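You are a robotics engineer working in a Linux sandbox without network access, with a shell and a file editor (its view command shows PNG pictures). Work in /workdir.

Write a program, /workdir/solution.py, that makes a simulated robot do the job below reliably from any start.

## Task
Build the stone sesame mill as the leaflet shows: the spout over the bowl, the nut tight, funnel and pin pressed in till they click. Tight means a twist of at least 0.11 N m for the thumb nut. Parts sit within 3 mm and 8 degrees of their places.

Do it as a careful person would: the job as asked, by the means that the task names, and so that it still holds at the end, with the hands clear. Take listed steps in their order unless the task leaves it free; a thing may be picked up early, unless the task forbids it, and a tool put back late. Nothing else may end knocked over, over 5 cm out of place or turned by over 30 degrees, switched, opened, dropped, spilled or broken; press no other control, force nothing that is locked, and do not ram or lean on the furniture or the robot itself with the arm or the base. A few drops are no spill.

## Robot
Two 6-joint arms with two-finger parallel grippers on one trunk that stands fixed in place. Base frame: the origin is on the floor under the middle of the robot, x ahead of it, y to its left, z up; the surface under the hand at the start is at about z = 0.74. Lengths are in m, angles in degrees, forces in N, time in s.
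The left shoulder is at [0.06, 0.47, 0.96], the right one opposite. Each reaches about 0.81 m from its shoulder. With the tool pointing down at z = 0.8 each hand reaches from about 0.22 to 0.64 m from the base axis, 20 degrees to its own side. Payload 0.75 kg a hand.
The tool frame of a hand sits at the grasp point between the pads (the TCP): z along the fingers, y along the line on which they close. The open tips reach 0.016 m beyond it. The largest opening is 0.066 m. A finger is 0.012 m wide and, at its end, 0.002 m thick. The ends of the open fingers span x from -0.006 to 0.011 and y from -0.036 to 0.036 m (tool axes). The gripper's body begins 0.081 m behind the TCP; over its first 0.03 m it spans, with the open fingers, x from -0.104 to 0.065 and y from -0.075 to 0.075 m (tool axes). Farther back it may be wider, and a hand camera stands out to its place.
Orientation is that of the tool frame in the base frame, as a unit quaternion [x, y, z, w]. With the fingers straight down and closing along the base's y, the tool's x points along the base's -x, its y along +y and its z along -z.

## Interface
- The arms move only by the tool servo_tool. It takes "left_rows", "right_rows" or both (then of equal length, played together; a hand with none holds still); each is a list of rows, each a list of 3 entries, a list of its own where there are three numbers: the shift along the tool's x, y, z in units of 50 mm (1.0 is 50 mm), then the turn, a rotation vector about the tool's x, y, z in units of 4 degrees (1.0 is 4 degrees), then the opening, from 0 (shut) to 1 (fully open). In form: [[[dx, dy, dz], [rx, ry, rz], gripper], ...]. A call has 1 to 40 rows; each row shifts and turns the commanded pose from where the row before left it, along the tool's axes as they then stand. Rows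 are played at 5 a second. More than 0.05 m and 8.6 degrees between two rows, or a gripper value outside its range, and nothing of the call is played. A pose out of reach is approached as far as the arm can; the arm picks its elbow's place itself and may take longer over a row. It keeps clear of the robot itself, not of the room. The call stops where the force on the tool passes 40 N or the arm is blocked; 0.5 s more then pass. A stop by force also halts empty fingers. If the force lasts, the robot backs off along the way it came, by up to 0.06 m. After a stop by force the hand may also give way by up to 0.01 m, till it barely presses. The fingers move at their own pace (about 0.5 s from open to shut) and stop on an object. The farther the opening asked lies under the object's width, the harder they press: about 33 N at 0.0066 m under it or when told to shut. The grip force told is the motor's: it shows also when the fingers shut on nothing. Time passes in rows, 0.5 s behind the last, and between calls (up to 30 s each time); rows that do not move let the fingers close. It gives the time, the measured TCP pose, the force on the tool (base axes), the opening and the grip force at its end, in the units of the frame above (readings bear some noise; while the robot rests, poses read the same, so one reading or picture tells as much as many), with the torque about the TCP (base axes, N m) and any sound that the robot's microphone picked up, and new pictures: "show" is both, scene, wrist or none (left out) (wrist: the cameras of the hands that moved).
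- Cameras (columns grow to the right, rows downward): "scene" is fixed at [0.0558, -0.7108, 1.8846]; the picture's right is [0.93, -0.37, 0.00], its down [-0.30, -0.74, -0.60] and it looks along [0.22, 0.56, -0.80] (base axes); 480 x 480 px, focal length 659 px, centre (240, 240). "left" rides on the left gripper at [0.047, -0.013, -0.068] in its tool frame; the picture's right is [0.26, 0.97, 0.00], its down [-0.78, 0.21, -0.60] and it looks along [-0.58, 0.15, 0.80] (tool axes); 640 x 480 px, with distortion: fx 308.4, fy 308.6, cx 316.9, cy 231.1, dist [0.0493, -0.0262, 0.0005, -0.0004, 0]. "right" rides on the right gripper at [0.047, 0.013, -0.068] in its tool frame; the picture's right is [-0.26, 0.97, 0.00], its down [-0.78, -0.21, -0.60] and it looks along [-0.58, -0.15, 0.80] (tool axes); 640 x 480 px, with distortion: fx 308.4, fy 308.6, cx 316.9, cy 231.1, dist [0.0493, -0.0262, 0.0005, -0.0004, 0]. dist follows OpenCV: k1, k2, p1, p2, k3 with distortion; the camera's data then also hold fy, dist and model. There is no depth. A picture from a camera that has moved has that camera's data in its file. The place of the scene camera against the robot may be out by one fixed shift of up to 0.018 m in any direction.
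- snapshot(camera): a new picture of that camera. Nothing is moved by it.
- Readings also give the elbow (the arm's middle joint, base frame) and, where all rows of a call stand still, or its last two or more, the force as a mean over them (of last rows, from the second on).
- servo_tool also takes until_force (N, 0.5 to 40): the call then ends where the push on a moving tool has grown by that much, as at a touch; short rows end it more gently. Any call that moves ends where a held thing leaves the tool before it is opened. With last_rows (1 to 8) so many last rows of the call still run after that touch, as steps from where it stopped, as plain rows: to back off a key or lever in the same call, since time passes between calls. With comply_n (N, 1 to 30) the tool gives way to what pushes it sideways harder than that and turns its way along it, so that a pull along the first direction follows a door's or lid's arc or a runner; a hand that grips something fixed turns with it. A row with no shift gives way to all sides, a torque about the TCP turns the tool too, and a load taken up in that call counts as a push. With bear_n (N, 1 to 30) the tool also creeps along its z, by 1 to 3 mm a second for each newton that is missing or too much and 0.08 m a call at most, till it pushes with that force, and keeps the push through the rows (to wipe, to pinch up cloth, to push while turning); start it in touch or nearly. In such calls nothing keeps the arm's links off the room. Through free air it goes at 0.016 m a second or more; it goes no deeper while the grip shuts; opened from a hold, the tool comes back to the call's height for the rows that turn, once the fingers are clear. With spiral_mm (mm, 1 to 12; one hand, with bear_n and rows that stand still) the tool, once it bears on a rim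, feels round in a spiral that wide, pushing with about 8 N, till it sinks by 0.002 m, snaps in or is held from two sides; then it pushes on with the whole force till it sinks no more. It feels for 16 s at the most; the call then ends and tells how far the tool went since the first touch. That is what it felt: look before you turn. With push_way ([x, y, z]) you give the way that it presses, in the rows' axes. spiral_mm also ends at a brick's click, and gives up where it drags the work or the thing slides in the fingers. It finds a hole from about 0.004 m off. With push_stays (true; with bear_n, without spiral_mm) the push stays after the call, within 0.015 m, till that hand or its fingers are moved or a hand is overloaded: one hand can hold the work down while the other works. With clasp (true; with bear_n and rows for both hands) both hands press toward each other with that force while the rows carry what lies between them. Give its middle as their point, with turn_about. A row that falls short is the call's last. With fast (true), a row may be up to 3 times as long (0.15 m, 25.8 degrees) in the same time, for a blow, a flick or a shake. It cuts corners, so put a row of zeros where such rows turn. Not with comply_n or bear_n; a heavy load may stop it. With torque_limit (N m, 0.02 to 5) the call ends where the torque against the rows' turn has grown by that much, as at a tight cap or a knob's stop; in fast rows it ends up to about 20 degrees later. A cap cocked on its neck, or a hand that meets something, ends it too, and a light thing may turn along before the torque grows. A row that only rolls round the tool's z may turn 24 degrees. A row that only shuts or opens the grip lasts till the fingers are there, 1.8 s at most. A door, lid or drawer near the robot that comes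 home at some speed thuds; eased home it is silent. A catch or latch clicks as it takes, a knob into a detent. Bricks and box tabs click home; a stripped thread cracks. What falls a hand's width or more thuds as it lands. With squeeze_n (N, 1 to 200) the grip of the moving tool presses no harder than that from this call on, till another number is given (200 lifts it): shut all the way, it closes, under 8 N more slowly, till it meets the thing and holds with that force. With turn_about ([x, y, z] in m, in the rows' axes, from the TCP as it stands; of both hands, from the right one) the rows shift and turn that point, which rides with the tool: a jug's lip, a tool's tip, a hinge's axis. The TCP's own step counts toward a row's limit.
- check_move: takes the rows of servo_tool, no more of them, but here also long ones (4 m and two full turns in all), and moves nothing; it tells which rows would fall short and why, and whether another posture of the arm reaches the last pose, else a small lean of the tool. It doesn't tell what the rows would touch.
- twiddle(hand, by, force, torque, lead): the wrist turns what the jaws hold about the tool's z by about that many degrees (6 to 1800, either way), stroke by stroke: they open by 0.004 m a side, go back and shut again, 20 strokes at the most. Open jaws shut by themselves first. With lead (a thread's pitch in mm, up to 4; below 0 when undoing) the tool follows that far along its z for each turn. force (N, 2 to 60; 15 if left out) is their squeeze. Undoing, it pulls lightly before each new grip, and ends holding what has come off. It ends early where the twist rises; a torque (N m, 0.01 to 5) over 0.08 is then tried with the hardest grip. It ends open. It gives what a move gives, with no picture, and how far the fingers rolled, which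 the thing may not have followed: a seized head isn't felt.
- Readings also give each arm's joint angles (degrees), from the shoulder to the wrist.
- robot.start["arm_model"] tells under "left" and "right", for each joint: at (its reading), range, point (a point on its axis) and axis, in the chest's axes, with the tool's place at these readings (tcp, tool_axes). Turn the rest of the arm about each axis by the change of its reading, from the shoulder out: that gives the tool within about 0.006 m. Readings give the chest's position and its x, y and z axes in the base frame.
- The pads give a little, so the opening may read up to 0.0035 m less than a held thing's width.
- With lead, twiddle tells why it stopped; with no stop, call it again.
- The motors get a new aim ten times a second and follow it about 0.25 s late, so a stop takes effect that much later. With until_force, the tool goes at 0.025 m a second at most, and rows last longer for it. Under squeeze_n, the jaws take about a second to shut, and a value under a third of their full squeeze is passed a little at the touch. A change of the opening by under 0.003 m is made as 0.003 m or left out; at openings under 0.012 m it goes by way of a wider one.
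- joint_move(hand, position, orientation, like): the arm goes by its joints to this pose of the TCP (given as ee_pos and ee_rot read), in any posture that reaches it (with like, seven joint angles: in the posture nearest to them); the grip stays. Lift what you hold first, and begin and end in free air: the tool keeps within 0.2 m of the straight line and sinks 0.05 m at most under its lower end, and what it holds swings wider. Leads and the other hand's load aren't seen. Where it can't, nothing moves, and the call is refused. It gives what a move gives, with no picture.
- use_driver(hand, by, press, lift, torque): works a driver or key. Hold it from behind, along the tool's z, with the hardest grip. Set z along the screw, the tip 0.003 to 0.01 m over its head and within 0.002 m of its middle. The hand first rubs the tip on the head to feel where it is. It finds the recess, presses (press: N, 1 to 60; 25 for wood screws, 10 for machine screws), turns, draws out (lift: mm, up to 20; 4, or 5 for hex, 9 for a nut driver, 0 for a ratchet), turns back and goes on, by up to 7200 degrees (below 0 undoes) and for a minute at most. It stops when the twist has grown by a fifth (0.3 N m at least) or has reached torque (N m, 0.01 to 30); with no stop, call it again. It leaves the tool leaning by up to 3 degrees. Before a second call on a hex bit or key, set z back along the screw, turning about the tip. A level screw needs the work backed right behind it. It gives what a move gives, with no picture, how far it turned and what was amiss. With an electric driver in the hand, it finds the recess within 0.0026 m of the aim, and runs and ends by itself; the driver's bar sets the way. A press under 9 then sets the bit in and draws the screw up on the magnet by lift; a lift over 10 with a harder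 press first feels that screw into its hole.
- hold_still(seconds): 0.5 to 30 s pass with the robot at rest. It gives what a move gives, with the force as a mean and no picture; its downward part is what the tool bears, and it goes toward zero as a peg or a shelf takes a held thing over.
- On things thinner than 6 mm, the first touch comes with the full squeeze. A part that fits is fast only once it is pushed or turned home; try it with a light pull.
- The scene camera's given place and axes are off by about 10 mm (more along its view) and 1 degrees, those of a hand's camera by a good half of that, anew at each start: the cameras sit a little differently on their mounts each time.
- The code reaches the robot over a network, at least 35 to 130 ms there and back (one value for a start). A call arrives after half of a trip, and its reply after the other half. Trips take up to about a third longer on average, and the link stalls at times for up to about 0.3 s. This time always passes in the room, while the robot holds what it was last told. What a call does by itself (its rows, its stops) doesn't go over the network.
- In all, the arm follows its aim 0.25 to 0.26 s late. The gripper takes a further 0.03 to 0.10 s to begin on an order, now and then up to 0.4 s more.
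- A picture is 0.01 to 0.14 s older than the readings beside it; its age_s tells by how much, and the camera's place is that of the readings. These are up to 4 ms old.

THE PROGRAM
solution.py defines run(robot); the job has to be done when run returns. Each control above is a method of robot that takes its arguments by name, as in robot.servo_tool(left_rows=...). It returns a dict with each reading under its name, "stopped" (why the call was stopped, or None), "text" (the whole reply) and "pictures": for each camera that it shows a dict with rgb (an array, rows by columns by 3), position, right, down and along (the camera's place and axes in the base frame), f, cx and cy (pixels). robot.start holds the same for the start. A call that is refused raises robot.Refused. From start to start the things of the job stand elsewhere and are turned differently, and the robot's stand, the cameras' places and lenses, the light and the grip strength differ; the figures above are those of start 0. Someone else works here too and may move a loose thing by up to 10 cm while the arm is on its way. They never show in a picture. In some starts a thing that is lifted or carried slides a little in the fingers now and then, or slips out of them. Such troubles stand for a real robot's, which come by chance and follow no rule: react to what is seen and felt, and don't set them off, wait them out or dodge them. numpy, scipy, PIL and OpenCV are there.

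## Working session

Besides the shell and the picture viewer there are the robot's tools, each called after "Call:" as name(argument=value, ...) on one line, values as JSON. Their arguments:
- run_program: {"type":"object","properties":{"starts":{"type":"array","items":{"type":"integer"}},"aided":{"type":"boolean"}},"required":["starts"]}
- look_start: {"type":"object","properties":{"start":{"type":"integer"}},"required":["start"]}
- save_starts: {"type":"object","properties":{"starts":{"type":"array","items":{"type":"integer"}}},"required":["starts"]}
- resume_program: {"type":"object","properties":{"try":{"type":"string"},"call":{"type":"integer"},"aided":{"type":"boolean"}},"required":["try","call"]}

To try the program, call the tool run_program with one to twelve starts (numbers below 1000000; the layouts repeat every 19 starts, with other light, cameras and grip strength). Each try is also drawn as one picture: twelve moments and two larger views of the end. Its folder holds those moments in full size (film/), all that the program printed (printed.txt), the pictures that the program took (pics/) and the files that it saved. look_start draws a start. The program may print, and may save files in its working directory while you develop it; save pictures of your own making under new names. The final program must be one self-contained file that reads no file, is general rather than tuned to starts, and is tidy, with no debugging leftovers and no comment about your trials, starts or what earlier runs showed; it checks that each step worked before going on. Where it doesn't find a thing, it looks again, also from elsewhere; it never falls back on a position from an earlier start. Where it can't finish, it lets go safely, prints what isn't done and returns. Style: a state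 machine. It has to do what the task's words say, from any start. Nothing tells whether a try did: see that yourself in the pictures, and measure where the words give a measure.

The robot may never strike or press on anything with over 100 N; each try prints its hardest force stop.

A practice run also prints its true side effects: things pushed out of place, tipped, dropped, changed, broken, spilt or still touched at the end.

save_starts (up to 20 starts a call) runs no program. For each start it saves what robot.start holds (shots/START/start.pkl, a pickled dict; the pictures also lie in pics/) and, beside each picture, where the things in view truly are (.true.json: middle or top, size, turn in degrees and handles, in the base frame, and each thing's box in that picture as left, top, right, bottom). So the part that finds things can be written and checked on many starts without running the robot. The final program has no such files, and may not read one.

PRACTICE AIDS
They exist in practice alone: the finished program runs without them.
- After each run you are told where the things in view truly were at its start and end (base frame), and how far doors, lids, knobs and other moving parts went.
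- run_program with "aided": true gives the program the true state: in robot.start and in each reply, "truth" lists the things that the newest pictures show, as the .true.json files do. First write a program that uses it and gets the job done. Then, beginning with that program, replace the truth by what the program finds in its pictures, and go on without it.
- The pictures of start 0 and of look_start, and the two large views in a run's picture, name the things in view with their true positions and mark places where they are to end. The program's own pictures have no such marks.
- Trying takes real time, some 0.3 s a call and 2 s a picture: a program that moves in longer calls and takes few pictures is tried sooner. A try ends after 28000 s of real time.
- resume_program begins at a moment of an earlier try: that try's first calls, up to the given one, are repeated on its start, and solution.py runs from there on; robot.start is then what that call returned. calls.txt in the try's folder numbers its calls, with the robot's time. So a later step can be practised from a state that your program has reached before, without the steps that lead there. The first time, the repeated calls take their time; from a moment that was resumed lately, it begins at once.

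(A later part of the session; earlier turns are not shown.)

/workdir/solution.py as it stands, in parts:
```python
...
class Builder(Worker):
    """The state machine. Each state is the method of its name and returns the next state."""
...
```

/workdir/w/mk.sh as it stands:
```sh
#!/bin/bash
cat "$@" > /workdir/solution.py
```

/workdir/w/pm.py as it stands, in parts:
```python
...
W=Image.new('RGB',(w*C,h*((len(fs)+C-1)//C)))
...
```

```bash
cd /workdir; cat src/55_scene.py; cat src/10_geom.py; cat src/00_head.py
```

```text
# ---------------------------------------------------------------- what stands where

LEAFLET_SLOPE, LEAFLET_WIDTH = 1.73, 0.43
# The robot itself: how far the trunk extends ahead and aside, and the columns under the shoulders.
TRUNK, COLUMN_RADIUS, REACH = (0.17, 0.3), 0.09, 0.73


def disc(radius):
    return cv2.getStructuringElement(cv2.MORPH_ELLIPSE, (2 * round(radius / CELL) + 1,) * 2)


class Scene:
    """The poses of the things, the extent of the table and the height of whatever else stands about."""

    def __init__(self):
        self.poses = {}
        self.spots = area_spots(CELL, TABLE_TOP)
        self.table = np.ones(self.spots.shape[:2], bool)
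        self.clutter = np.zeros(self.spots.shape[:2], np.float32)

    @property
    def boards(self):
        return {kind: self.poses[kind] for kind in (fittings_board, stone_board) if kind in self.poses}

    def supposing(self, kind, pose):
        """A copy of the scene with one thing put elsewhere, or left out."""
        other = copy.copy(self)
        other.poses = {k: p for k, p in {**self.poses, kind: pose}.items() if p is not None}
        return other

    def ground(self, points):
        """The height of the table or the board under each point."""
        tops = [np.where(on_slab(kind, pose, points), pose.p[2] + 8 * MM, 0.0) for kind, pose in self.boards.items()]
        return np.max(tops + [np.full(points.shape[:-1], self.level)], 0)

    @property
    def level(self):
        return np.median([self.poses[kind].p[2] for kind in FIXED if kind in self.poses] or [TABLE_TOP])

    def hover(self, kind, pose):
        """How far a part's lowest point is above the ground."""
        points = pose.place(kind.shape.points)
        return (points[:, 2] - self.ground(points)).min()

    def distances(self, point):
        return np.linalg.norm(self.spots[..., :2] - point[:2], axis=-1)

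    def map_table(self, mosaic):
        """The table is the hull of the largest stretch of plain grey."""
        plain = (mosaic.chance(TABLE_TONE, {}) > 0.5) & (np.hypot(*mosaic.edges) < 0.3)
        labels, _ = ndimage.label(cv2.morphologyEx(np.uint8(plain), cv2.MORPH_OPEN, disc(4 * MM)))
        sizes = np.bincount(labels.ravel())[1:]
        cells = np.argwhere(np.isin(labels, 1 + np.flatnonzero(sizes > 0.15 * sizes.max())))
        hull = cv2.fillConvexPoly(np.zeros(plain.shape, np.uint8), cv2.convexHull(np.int32(cells[:, ::-1])), 1)
        self.table = cv2.dilate(hull, disc(6 * MM)) > 0

    def map_clutter(self, marks):
        """Raises a slope under each leaflet that the surface marks show, and a wall beside the table."""
        beside = (cv2.dilate(np.uint8(self.table), disc(15 * MM)) == 0) & (self.spots[..., 0] > 0.3)
        self.clutter = np.where(beside, 0.81, 0.0)
        marks = marks[(marks[:, 2] > 0.8) & (marks[:, 2] < 1.05) & (marks[:, 0] > 0.5) & (marks[:, 0] < 1.0)]
        marks = marks[np.linalg.norm((marks - self.poses[base].p)[:, :2], axis=1) > 0.06]
        while len(marks) >= 12:
            frames = about_z(np.arange(-40.0, 41.0))
            feet = frames[:, :2, 0] @ marks[:, :2].T - (marks[:, 2] - TABLE_TOP) / LEAFLET_SLOPE
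            votes = np.array([(np.abs(row[:, None] - row) < 4 * MM).sum(1) for row in feet])
            best, mark = np.unravel_index(votes.argmax(), votes.shape)
            if votes.max() < 12:
                break
            across = (marks @ frames[best])[:, 1]
            on_sheet = across[np.abs(feet[best] - feet[best, mark]) < 4 * MM]
            first, last = np.percentile(on_sheet[np.abs(on_sheet - np.median(on_sheet)) < 0.3], [2, 98])
            low, high = min(last - LEAFLET_WIDTH, first) - 0.02, max(first + LEAFLET_WIDTH, last) + 0.02
            depth, side, _ = np.moveaxis(self.spots @ frames[best], -1, 0)
            slope = TABLE_TOP + np.minimum(LEAFLET_SLOPE * (depth - feet[best, mark] + 3 * MM), 0.3)
            self.clutter = np.maximum(self.clutter, slope * (side > low) * (side < high))
            marks = marks[(across < first - 0.08) | (across > last + 0.08)]

    def gaps(self, points):
        """Distances from points to the nearest obstacle, up to some centimetres."""
        gaps = np.minimum(points[:, 2] - self.level, 0.5 * (points[:, 2] - self.clutter[cells_of(points)]))
        gaps = np.minimum(gaps, np.maximum(points[:, 0] - TRUNK[0], np.abs(points[:, 1]) - TRUNK[1]))
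        for shoulder in SHOULDER.values():
            gaps = np.minimum(gaps, np.hypot(*(points - shoulder)[:, :2].T) - COLUMN_RADIUS)
        for kind, pose in self.poses.items():
            size = np.hypot(kind.shape.extent, kind.shape.height / 2) + 0.025
            top = max(pose.p[2], pose.place([0, 0, kind.shape.height])[2]) + 0.05
            near = np.flatnonzero(points[:, 2] < top)
            near = near[(np.abs(points[near, :2] - middle_of(kind, pose)[:2]) < size).all(1)]
            gaps[near] = np.minimum(gaps[near], kind.shape.gap(pose.local(points[near])))
        return gaps

    def clearance(self, poses, cloud):
        """For each of a stack of poses, the room left round a cloud of points (x, y, z, margin) that rides on it."""
        points = poses.place(cloud[:, :3])
        return (self.gaps(points.reshape(-1, 3)).reshape(points.shape[:2]) - cloud[:, 3]).min(1)

    def lodgings(self, kind, point):
        """How a flat part would lie at places round a point: on what is there, and as low as it can."""
        near = self.distances(point) < kind.shape.extent + 0.05
        relief, rest = np.full(near.shape, self.level), self.supposing(kind, None)
        for level in self.level + np.arange(0, 0.18, 2 * MM):
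            inside = rest.gaps(self.spots[near] * [1, 1, 0] + level * UP) < 0.5 * MM
            relief[near] = np.where(inside, level, relief[near])
        rotations = np.array([about_z(heading) @ about_y(tilt)
                              for tilt in range(0, 50, 4) for heading in range(0, 360, 20)])
        poses = Pose(-rotations[..., 2] * kind.shape.height / 2, rotations)
        clouds = poses.place(kind.shape.points[np.hypot(*kind.shape.points.T[:2]) <= kind.shape.radius])
        for shift in itertools.product(np.arange(-33, 34, 11) * MM, repeat=2):
            middle = np.r_[point[:2] + shift, 0]
            heights = (relief[cells_of(clouds + middle)] - clouds[..., 2]).max(1)
            yield poses[heights.argmin()].moved(middle + heights.min() * UP)

    def room_for(self, kind):
        """The cells in which the middle of a thing may lie, given where the others are."""
        in_reach = np.min([self.distances(shoulder) for shoulder in SHOULDER.values()], 0) < REACH
        allowed = self.table & in_reach & (self.clutter < TABLE_TOP + 0.015)
        for other, pose in self.poses.items():
            if other is not kind and other in FIXED and (kind in FIXED or other is base):
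                allowed &= ~on_slab(other, pose, self.spots, 0.05 if kind in FIXED else 0.0)
            elif other is not kind and other in LOOSE and kind in LOOSE:
                allowed &= self.distances(middle_of(other, pose)) > other.shape.radius + 0.5 * kind.shape.radius
        return allowed

    def free_spots(self, kind, arms):
        """Places on flat ground with room for a part, the roomiest and the handiest for these arms first."""
        ground = self.ground(self.spots)
        over = np.dstack([self.spots[..., :2], ground + 6 * MM]).reshape(-1, 3)
        taken = self.supposing(kind, None).gaps(over).reshape(ground.shape) < 2 * MM
        room = ndimage.distance_transform_edt(np.pad(self.table & ~taken, 1))[1:-1, 1:-1] * CELL
        step = ndimage.distance_transform_edt(ndimage.morphological_gradient(ground, 3) < 4 * MM) * CELL
        size = max(kind.shape.radius, kind.shape.height / 2)
        foot = size if kind.tilts[0] else kind.shape.outline[1, 0]
        strain = np.max([np.abs(self.distances(SHOULDER[arm.side]) - 0.42) for arm in arms], 0)
        merit = np.minimum(room - size, 0.06) - 0.1 * self.distances(self.poses[base].p)
        merit -= 0.5 * np.maximum(strain - 0.12, 0)
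        merit[(room < size + 5 * MM) | (step < foot + 5 * MM)] = -1
        spots = []
        while len(spots) < 6 and merit.max() > -1:
            spots.append(self.spots[np.unravel_index(merit.argmax(), merit.shape)])
            merit[self.distances(spots[-1]) < 0.07] = -1
        return spots


# ---------------------------------------------------------------- geometry

def unit(v):
    v = np.asarray(v, float)
    return v / np.maximum(np.linalg.norm(v, axis=-1, keepdims=True), 1e-12)


def turn(rotation_vector):
    return cv2.Rodrigues(np.radians(np.asarray(rotation_vector, float)))[0]


def turn_of(matrix):
    return Rotation.from_matrix(matrix).as_rotvec(degrees=True)


def about(axis, angle):
    i, j, matrix = (axis + 1) % 3, (axis + 2) % 3, np.zeros(np.shape(angle) + (3, 3))
    matrix[..., axis, axis] = 1
    matrix[..., i, i] = matrix[..., j, j] = np.cos(np.radians(angle))
    matrix[..., j, i] = np.sin(np.radians(angle))
    matrix[..., i, j] = -matrix[..., j, i]
    return matrix


def about_y(angle):
    return about(1, angle)


def about_z(angle):
    return about(2, angle)


def bearing(v):
    return np.degrees(np.arctan2(v[..., 1], v[..., 0]))


def wrapped(angle, period=360.0):
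    return (angle + period / 2) % period - period / 2


def angle_between(a, b):
    return np.degrees(np.arccos(np.clip(unit(a) @ unit(b), -1, 1)))


def swing(a, b):
    """The shortest rotation that takes direction a to direction b."""
    axis = np.cross(a, b)
    if np.linalg.norm(axis) < 1e-9:
        axis = np.cross(a, [0.6, 0.8, 0.0])
    return turn(unit(axis) * angle_between(a, b))


@dataclass(frozen=True)
class Pose:
    """One pose, or a stack of them."""
    p: np.ndarray
    R: np.ndarray

    def __matmul__(self, other):
        return Pose(self.p + (self.R @ other.p[..., None])[..., 0], self.R @ other.R)

    def __getitem__(self, index):
        return Pose(self.p[index], self.R[index])

    @property
    def axis(self):
        return self.R[..., 2]

    def inverse(self):
        return Pose(-self.R.T @ self.p, self.R.T)

    def place(self, points):
        return np.asarray(points, float) @ self.R.swapaxes(-1, -2) + (self.p[:, None] if self.p.ndim > 1 else self.p)

    def local(self, points):
        return (np.asarray(points, float) - self.p) @ self.R

    def moved(self, shift):
        return Pose(self.p + shift, self.R)

    def turned(self, rotation, pivot):
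        return Pose(pivot + rotation @ (self.p - pivot), rotation @ self.R)

    def spun(self, angle):
        """The pose turned about its own z."""
        return Pose(self.p, self.R @ about_z(angle))

    def toward(self, other, share):
        return Pose(self.p + share * (other.p - self.p), turn(share * turn_of(other.R @ self.R.T)) @ self.R)


def upright(position, yaw=0.0):
    return Pose(np.array(position, float), about_z(yaw))


def leaning(heading, lean):
    """Tool axes whose fingers lean from straight down toward a heading, the camera behind them."""
    return about_z(heading) @ about_y(180.0 - lean)


# ---------------------------------------------------------------- arm kinematics
# Joint vectors: waist, upper arm from upright, elbow bend, forearm roll, wrist pitch, wrist roll.

SHOULDER = {"left": np.array([0.06, 0.47, 0.96]), "right": np.array([0.06, -0.47, 0.96])}
UPPER_ARM, FOREARM, HAND = 0.3059, 0.3000, 0.1997
JOINT_LOW = np.array([-120.0, -70.0, 17.0, -160.0, 14.0, -168.0])
JOINT_HIGH = np.array([120.0, 78.0, 158.0, 160.0, 120.0, 168.0])


def forward(side, q):
    waist, lift, bend, roll, pitch, spin = q.T
    upper, lower = about_z(waist) @ about_y(lift), about_z(waist) @ about_y(lift + bend)
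    tool = lower @ about_z(roll) @ about_y(pitch) @ about_z(spin)
    return Pose(SHOULDER[side] + UPPER_ARM * upper[..., 2] + FOREARM * lower[..., 2] + HAND * tool[..., 2], tool)


def inverse(side, pose):
    x, y, z = (pose.p - HAND * pose.axis - SHOULDER[side]).T
    stretch = (x * x + y * y + z * z - UPPER_ARM ** 2 - FOREARM ** 2) / (2 * UPPER_ARM * FOREARM)
    bend = np.arccos(np.clip(stretch, -1, 1))
    lift = np.arctan2(np.hypot(x, y), z) - np.arctan2(FOREARM * np.sin(bend), UPPER_ARM + FOREARM * np.cos(bend))
    waist = np.arctan2(y, x)
    rest = about_y(-np.degrees(lift + bend)) @ about_z(-np.degrees(waist)) @ pose.R
    return np.degrees([waist, lift, bend, np.arctan2(rest[..., 1, 2], rest[..., 0, 2]),
                       np.arccos(np.clip(rest[..., 2, 2], -1, 1)), np.arctan2(rest[..., 2, 1], -rest[..., 2, 0])]).T


def jacobian(side, q):
    """Shift (m) and turn (radians) of the tool for one radian of each joint, a row for each joint."""
    pose, nudged = forward(side, q), forward(side, q + np.degrees(1e-5) * np.eye(6))
    return np.c_[nudged.p - pose.p, np.radians(turn_of(nudged.R @ pose.R.T))] / 1e-5


def joint_margin(q):
    """Degrees to the nearest limit, singular wrist or stretched elbow."""
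    return np.minimum(q - JOINT_LOW, JOINT_HIGH - q).min(-1)


def row_shares(poses):
    """For each step along a stack of tool poses, the share that it takes of the longest row allowed."""
    shifts, turns = np.diff(poses.p, axis=0), turn_of(poses.R[:-1].swapaxes(1, 2) @ poses.R[1:])
    return np.maximum(np.linalg.norm(shifts, axis=1) / 0.048, np.linalg.norm(turns, axis=1) / 8.3)


"""Builds the stone sesame mill.

The hand cameras first survey the table; the same pictures calibrate the arms. Each part is then found by fitting its
shape to edges, carried to its seat in the leaflet's order, felt into place and looked at once more. The nut is turned
till it bears the twist asked for, and funnel and pin are pressed till they click. `Builder`, at the end of the file,
is the state machine that leads all this.

Lengths are in metres and angles in degrees. Poses are in the robot's base frame unless a name says otherwise.
"""
import copy
import itertools
import re
from collections import Counter, defaultdict
from contextlib import suppress
from dataclasses import dataclass, replace
from enum import Enum, auto
from functools import cached_property

import cv2
import numpy as np
from scipy import ndimage
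from scipy.linalg import block_diag
from scipy.spatial.transform import Rotation

MM = 0.001
UP = np.array([0.0, 0.0, 1.0])


class Trouble(Exception):
    """A step did not go as planned; the state machine decides what follows."""


class Stopped(Trouble):
    """The robot ended a move early."""
```

View /workdir/runs/046_start149/film.png

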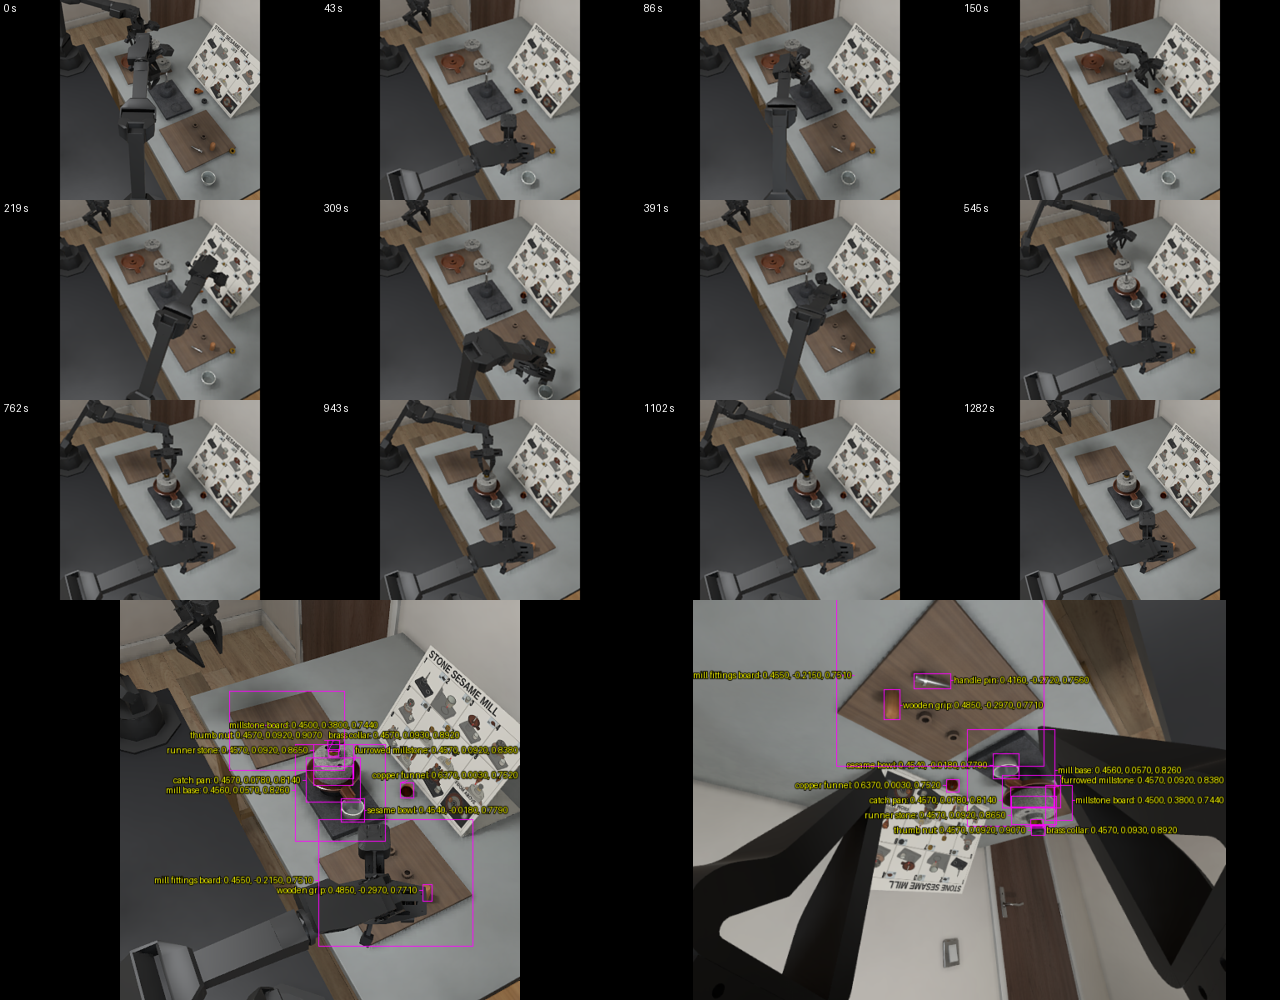

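```bash
cd /workdir; ls runs/046_start149/pics | sed -n 25,70p | tr '\n' ' '; echo; sed -n 60,140p runs/046_start149/calls.txt | cut -c1-150; cat w/pm.py; cat w/e6.py; cat w/e9.py
```

```text
030_right.json 030_right.png 033_right.json 033_right.png 035_right.json 035_right.png 038_right.json 038_right.png 040_right.json 040_right.png 043_right.json 043_right.png 046_right.json 046_right.png 048_right.json 048_right.png 051_right.json 051_right.png 054_right.json 054_right.png 056_right.json 056_right.png 059_right.json 059_right.png 063_left.json 063_left.png 065_left.json 065_left.png 068_left.json 068_left.png 071_left.json 071_left.png 073_left.json 073_left.png 075_left.json 075_left.png 078_left.json 078_left.png 080_left.json 080_left.png 083_left.json 083_left.png 085_left.json 085_left.png 087_left.json 087_left.png 
60 141.1 s servo_tool
61 141.2 s snapshot
62 143.9 s servo_tool
63 144.0 s snapshot
64 149.5 s servo_tool
65 149.7 s snapshot
66 151.5 s servo_tool
67 151.6 s snapshot
68 156.5 s servo_tool
69 156.6 s snapshot
70 161.0 s servo_tool
71 161.1 s snapshot
72 163.6 s servo_tool
73 163.7 s snapshot
74 169.9 s servo_tool
75 170.0 s snapshot
76 173.2 s servo_tool
77 173.3 s snapshot
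78 175.8 s servo_tool
79 175.9 s snapshot
80 180.1 s servo_tool
81 180.2 s snapshot
82 182.8 s servo_tool
83 183.0 s snapshot
84 186.6 s servo_tool
85 186.7 s snapshot
86 191.2 s servo_tool
87 195.6 s servo_tool
88 195.7 s snapshot
89 199.3 s servo_tool
90 199.4 s snapshot
91 202.1 s servo_tool
92 202.2 s snapshot
93 206.4 s servo_tool
94 206.5 s snapshot
95 208.9 s servo_tool
96 209.0 s snapshot
97 212.3 s servo_tool
98 212.4 s snapshot
99 218.6 s servo_tool
100 218.7 s snapshot
101 221.2 s servo_tool
102 221.3 s snapshot
103 225.7 s servo_tool
104 225.8 s snapshot
105 232.1 s servo_tool
106 237.3 s servo_tool
107 237.4 s snapshot
108 239.7 s servo_tool
109 239.8 s snapshot
110 244.3 s servo_tool
111 244.4 s snapshot
112 245.6 s servo_tool
113 245.7 s snapshot
114 247.6 s servo_tool
115 249.2 s servo_tool
116 250.6 s servo_tool
117 252.2 s servo_tool
118 253.9 s servo_tool
119 255.3 s servo_tool
120 256.9 s servo_tool
121 258.5 s servo_tool
122 259.9 s servo_tool
123 261.5 s servo_tool
124 263.2 s servo_tool
125 263.3 s snapshot
126 265.7 s servo_tool
127 267.6 s servo_tool
128 269.0 s servo_tool
129 270.8 s servo_tool
130 271.8 s joint_move
131 274.9 s servo_tool
132 274.9 s snapshot
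133 277.2 s servo_tool
134 277.3 s snapshot
135 280.8 s servo_tool
136 280.9 s snapshot
137 283.5 s servo_tool
138 283.6 s snapshot
139 286.2 s servo_tool
140 286.3 s snapshot
from PIL import Image
import glob,sys
r,lo,hi=sys.argv[1],int(sys.argv[2]),int(sys.argv[3])
fs=[f for f in sorted(glob.glob(f'runs/{r}/pics/*.png')) if lo<=int(f.split('/')[-1].split('_')[0])<=hi]
print([f.split('/')[-1][:-4] for f in fs]); C=3 if len(fs)<=6 else 4; w,h=(640,480) if C==3 else (480,360)
W=Image.new('RGB',(w*C,h*((len(fs)+C-1)//C)))
for k,f in enumerate(fs): W.paste(Image.open(f).resize((w,h)),(k%C*w,k//C*h))
W.save('w/t0.png')
run=devrun
_choose=Builder.choose
def choose(W):
    return None if len(W.built)>=STOP else _choose(W)
Builder.choose=choose
STOP=4
```

```bash
cd /workdir; python w/pm.py 046_start149 100 141; cat > w/e10.py <<'E'
_choose=Builder.choose
def choose(W):
    return None if len(W.built)>=1 or W.troubles[funnel]>=4 else _choose(W)
Builder.choose=choose
E
: > w/resume.txt; bash w/mk.sh src/*.py w/dev.py w/e6.py w/e10.py; tail -5 solution.py
```

```text
['102_left', '104_left', '106_left', '110_right', '112_right', '115_right', '117_right', '119_right', '121_right', '124_right', '126_right', '128_right', '132_left', '134_left', '136_right', '139_left']
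run=devrun
_choose=Builder.choose
def choose(W):
    return None if len(W.built)>=1 or W.troubles[funnel]>=4 else _choose(W)
Builder.choose=choose
```

View /workdir/w/t0.png

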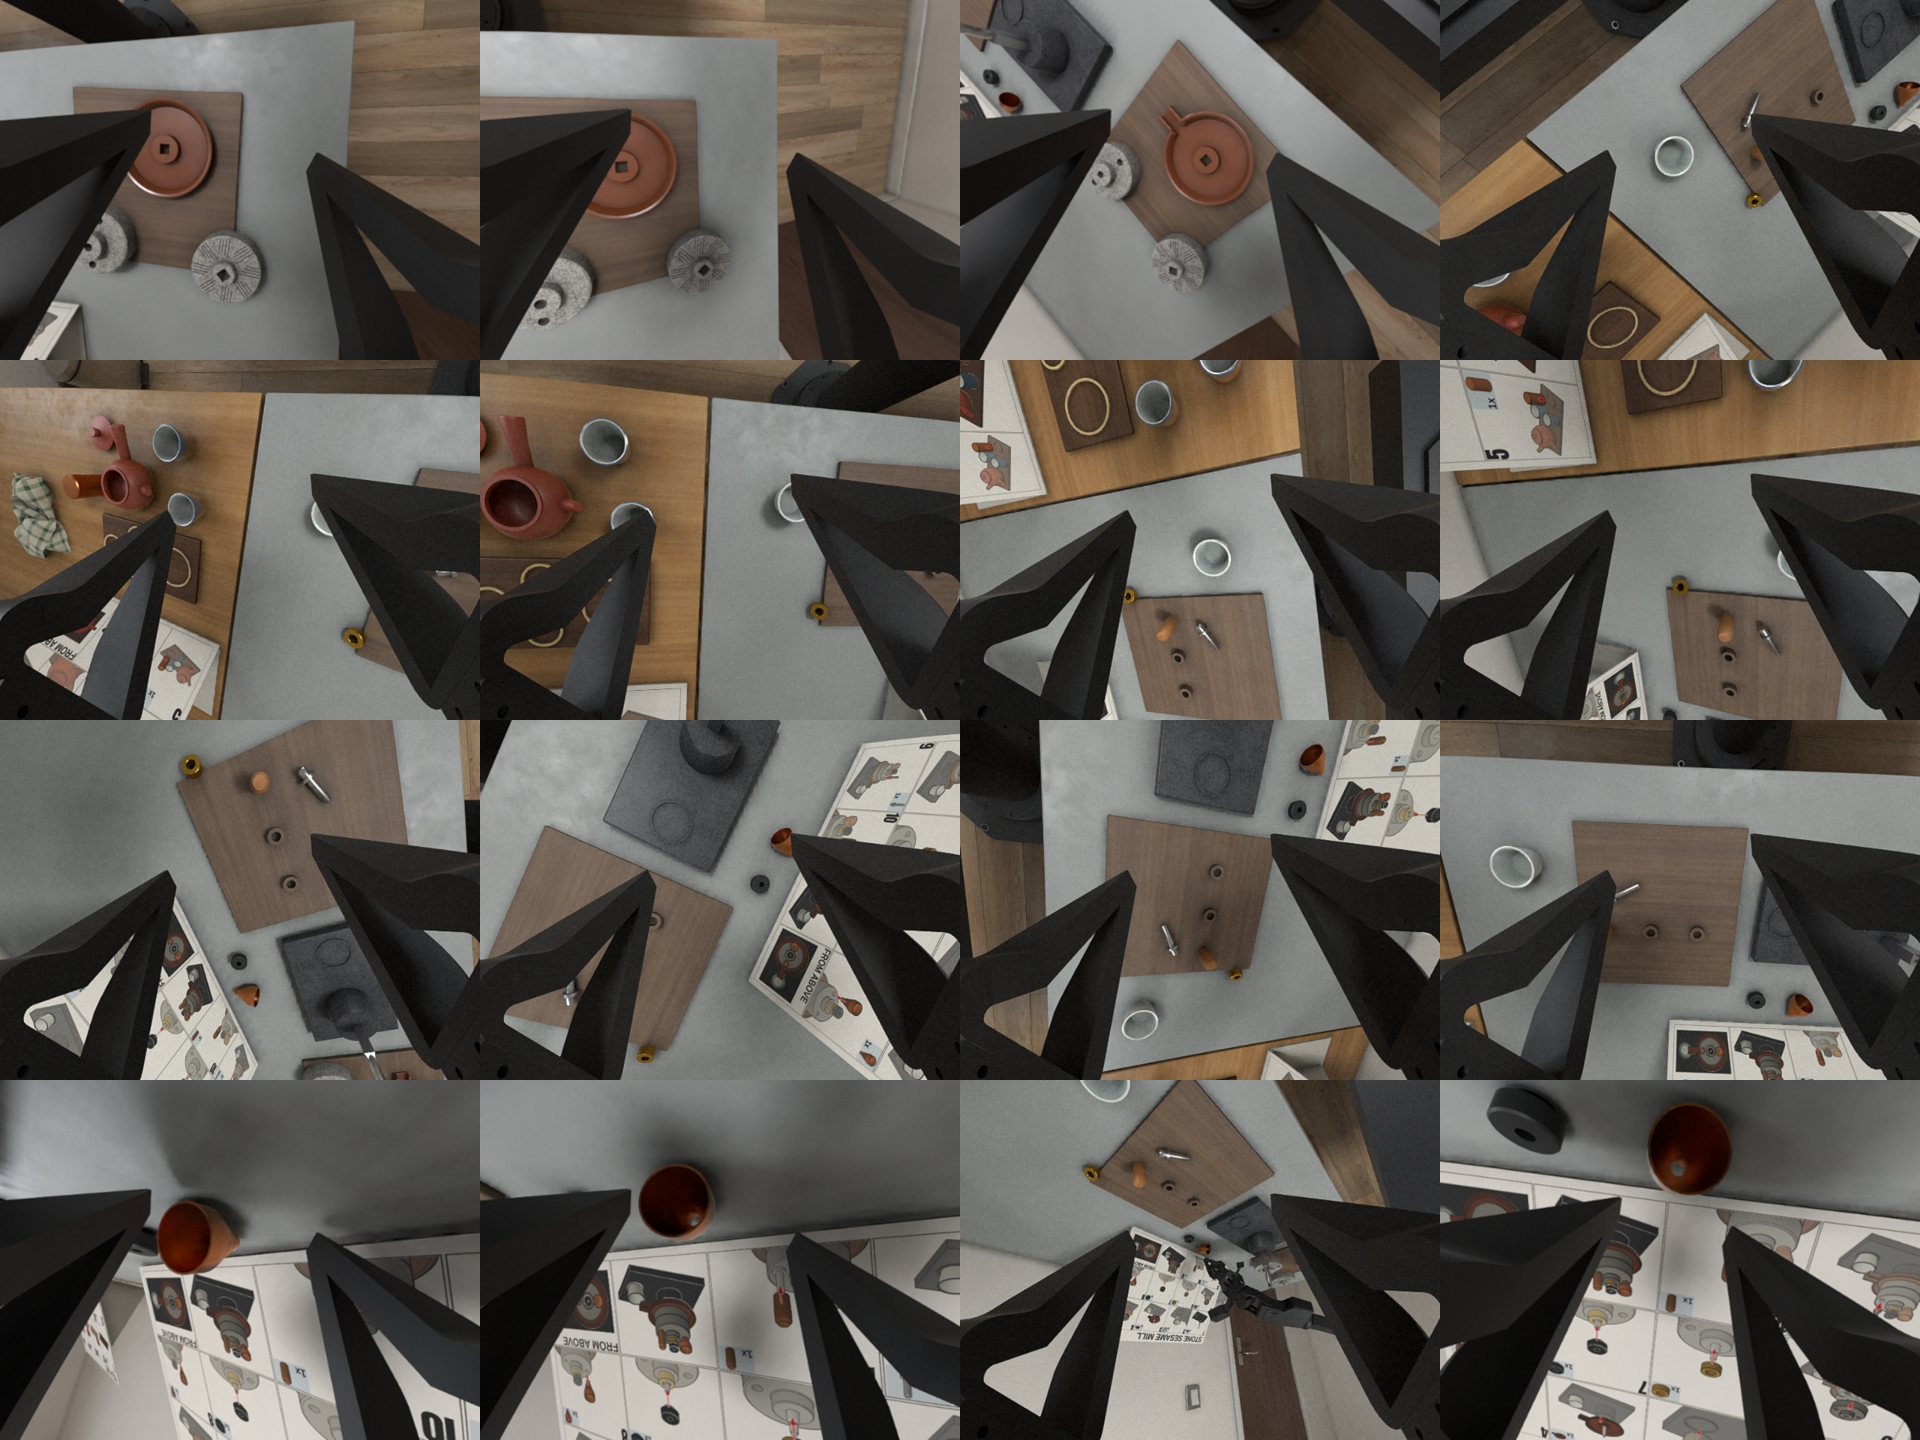

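```bash
cd /workdir; python w/pm.py 046_start149 139 185
```

```text
['139_left', '152_left', '160_left', '162_left', '164_left', '166_left', '168_left', '171_left', '173_left', '176_right', '179_right', '181_right', '183_right', '185_right']
```

View /workdir/w/t0.png

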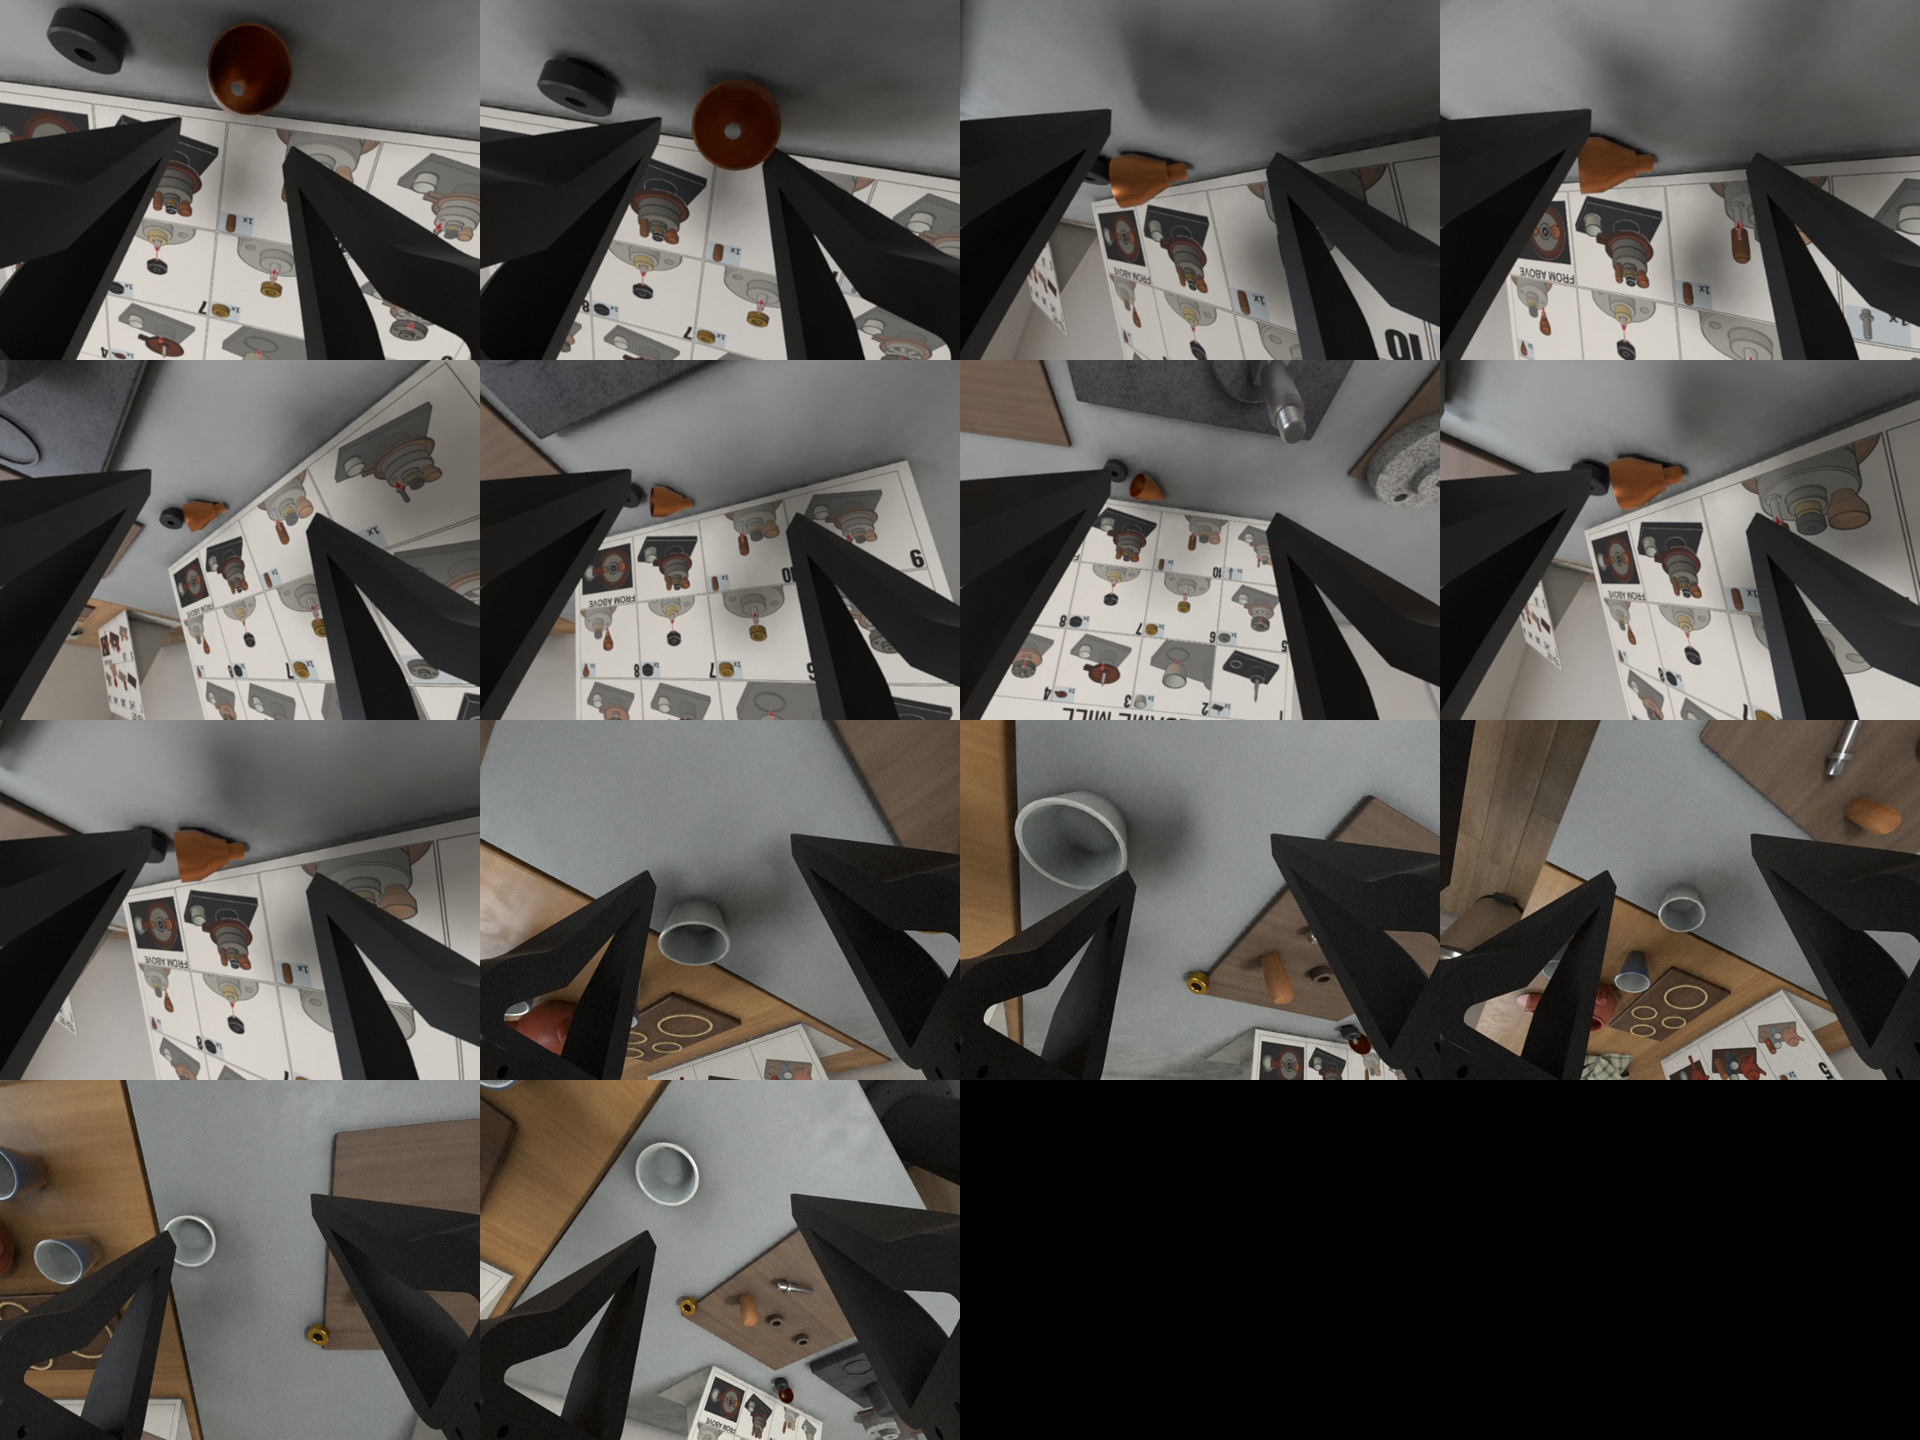

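Call:
run_program(starts=[149], aided=true)

```text
start 149: the program ran to its end; ended at 247 s after 122 calls; force stops 0; side effects: none; picture: runs/047_start149/film.png
truly, at the start (base frame, m): mill base middle [0.456, 0.057, 0.826], turned -91.0 degrees; sesame bowl middle [0.385, -0.414, 0.757], turned -145.0 degrees; catch pan middle [0.399, 0.395, 0.756], turned -94.0 degrees; furrowed millstone middle [0.571, 0.496, 0.766], turned -54.0 degrees; runner stone middle [0.54, 0.299, 0.769], turned -14.0 degrees; brass collar middle [0.56, -0.348, 0.751], turned 174.0 degrees; wooden grip middle [0.485, -0.297, 0.771], turned -90.0 degrees; thumb nut middle [0.612, -0.04, 0.748], turned -116.0 degrees; copper funnel middle [0.625, 0.031, 0.752], turned -107.0 degrees; handle pin middle [0.42, -0.27, 0.756], turned 117.0 degrees; millstone board middle [0.45, 0.38, 0.744], turned -94.0 degrees; mill fittings board middle [0.455, -0.215, 0.751], turned -90.0 degrees
truly, at the end (base frame, m): mill base middle [0.456, 0.057, 0.826], turned -91.0 degrees; sesame bowl middle [0.455, -0.018, 0.779], turned -31.0 degrees; catch pan middle [0.399, 0.395, 0.756], turned -94.0 degrees; furrowed millstone middle [0.571, 0.496, 0.766], turned -54.0 degrees; runner stone middle [0.54, 0.299, 0.769], turned -14.0 degrees; brass collar middle [0.56, -0.348, 0.751], turned 174.0 degrees; wooden grip middle [0.485, -0.297, 0.771], turned -90.0 degrees; thumb nut middle [0.612, -0.04, 0.748], turned -116.0 degrees; copper funnel middle [0.312, 0.111, 0.752], turned 138.0 degrees; handle pin middle [0.42, -0.27, 0.756], turned 117.0 degrees; mill fittings board middle [0.455, -0.215, 0.751], turned -90.0 degrees; sesame mill leaflet middle [0.765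, 0.018, 0.873], turned -90.0 degrees; millstone board middle [0.45, 0.38, 0.744], turned -94.0 degrees
```

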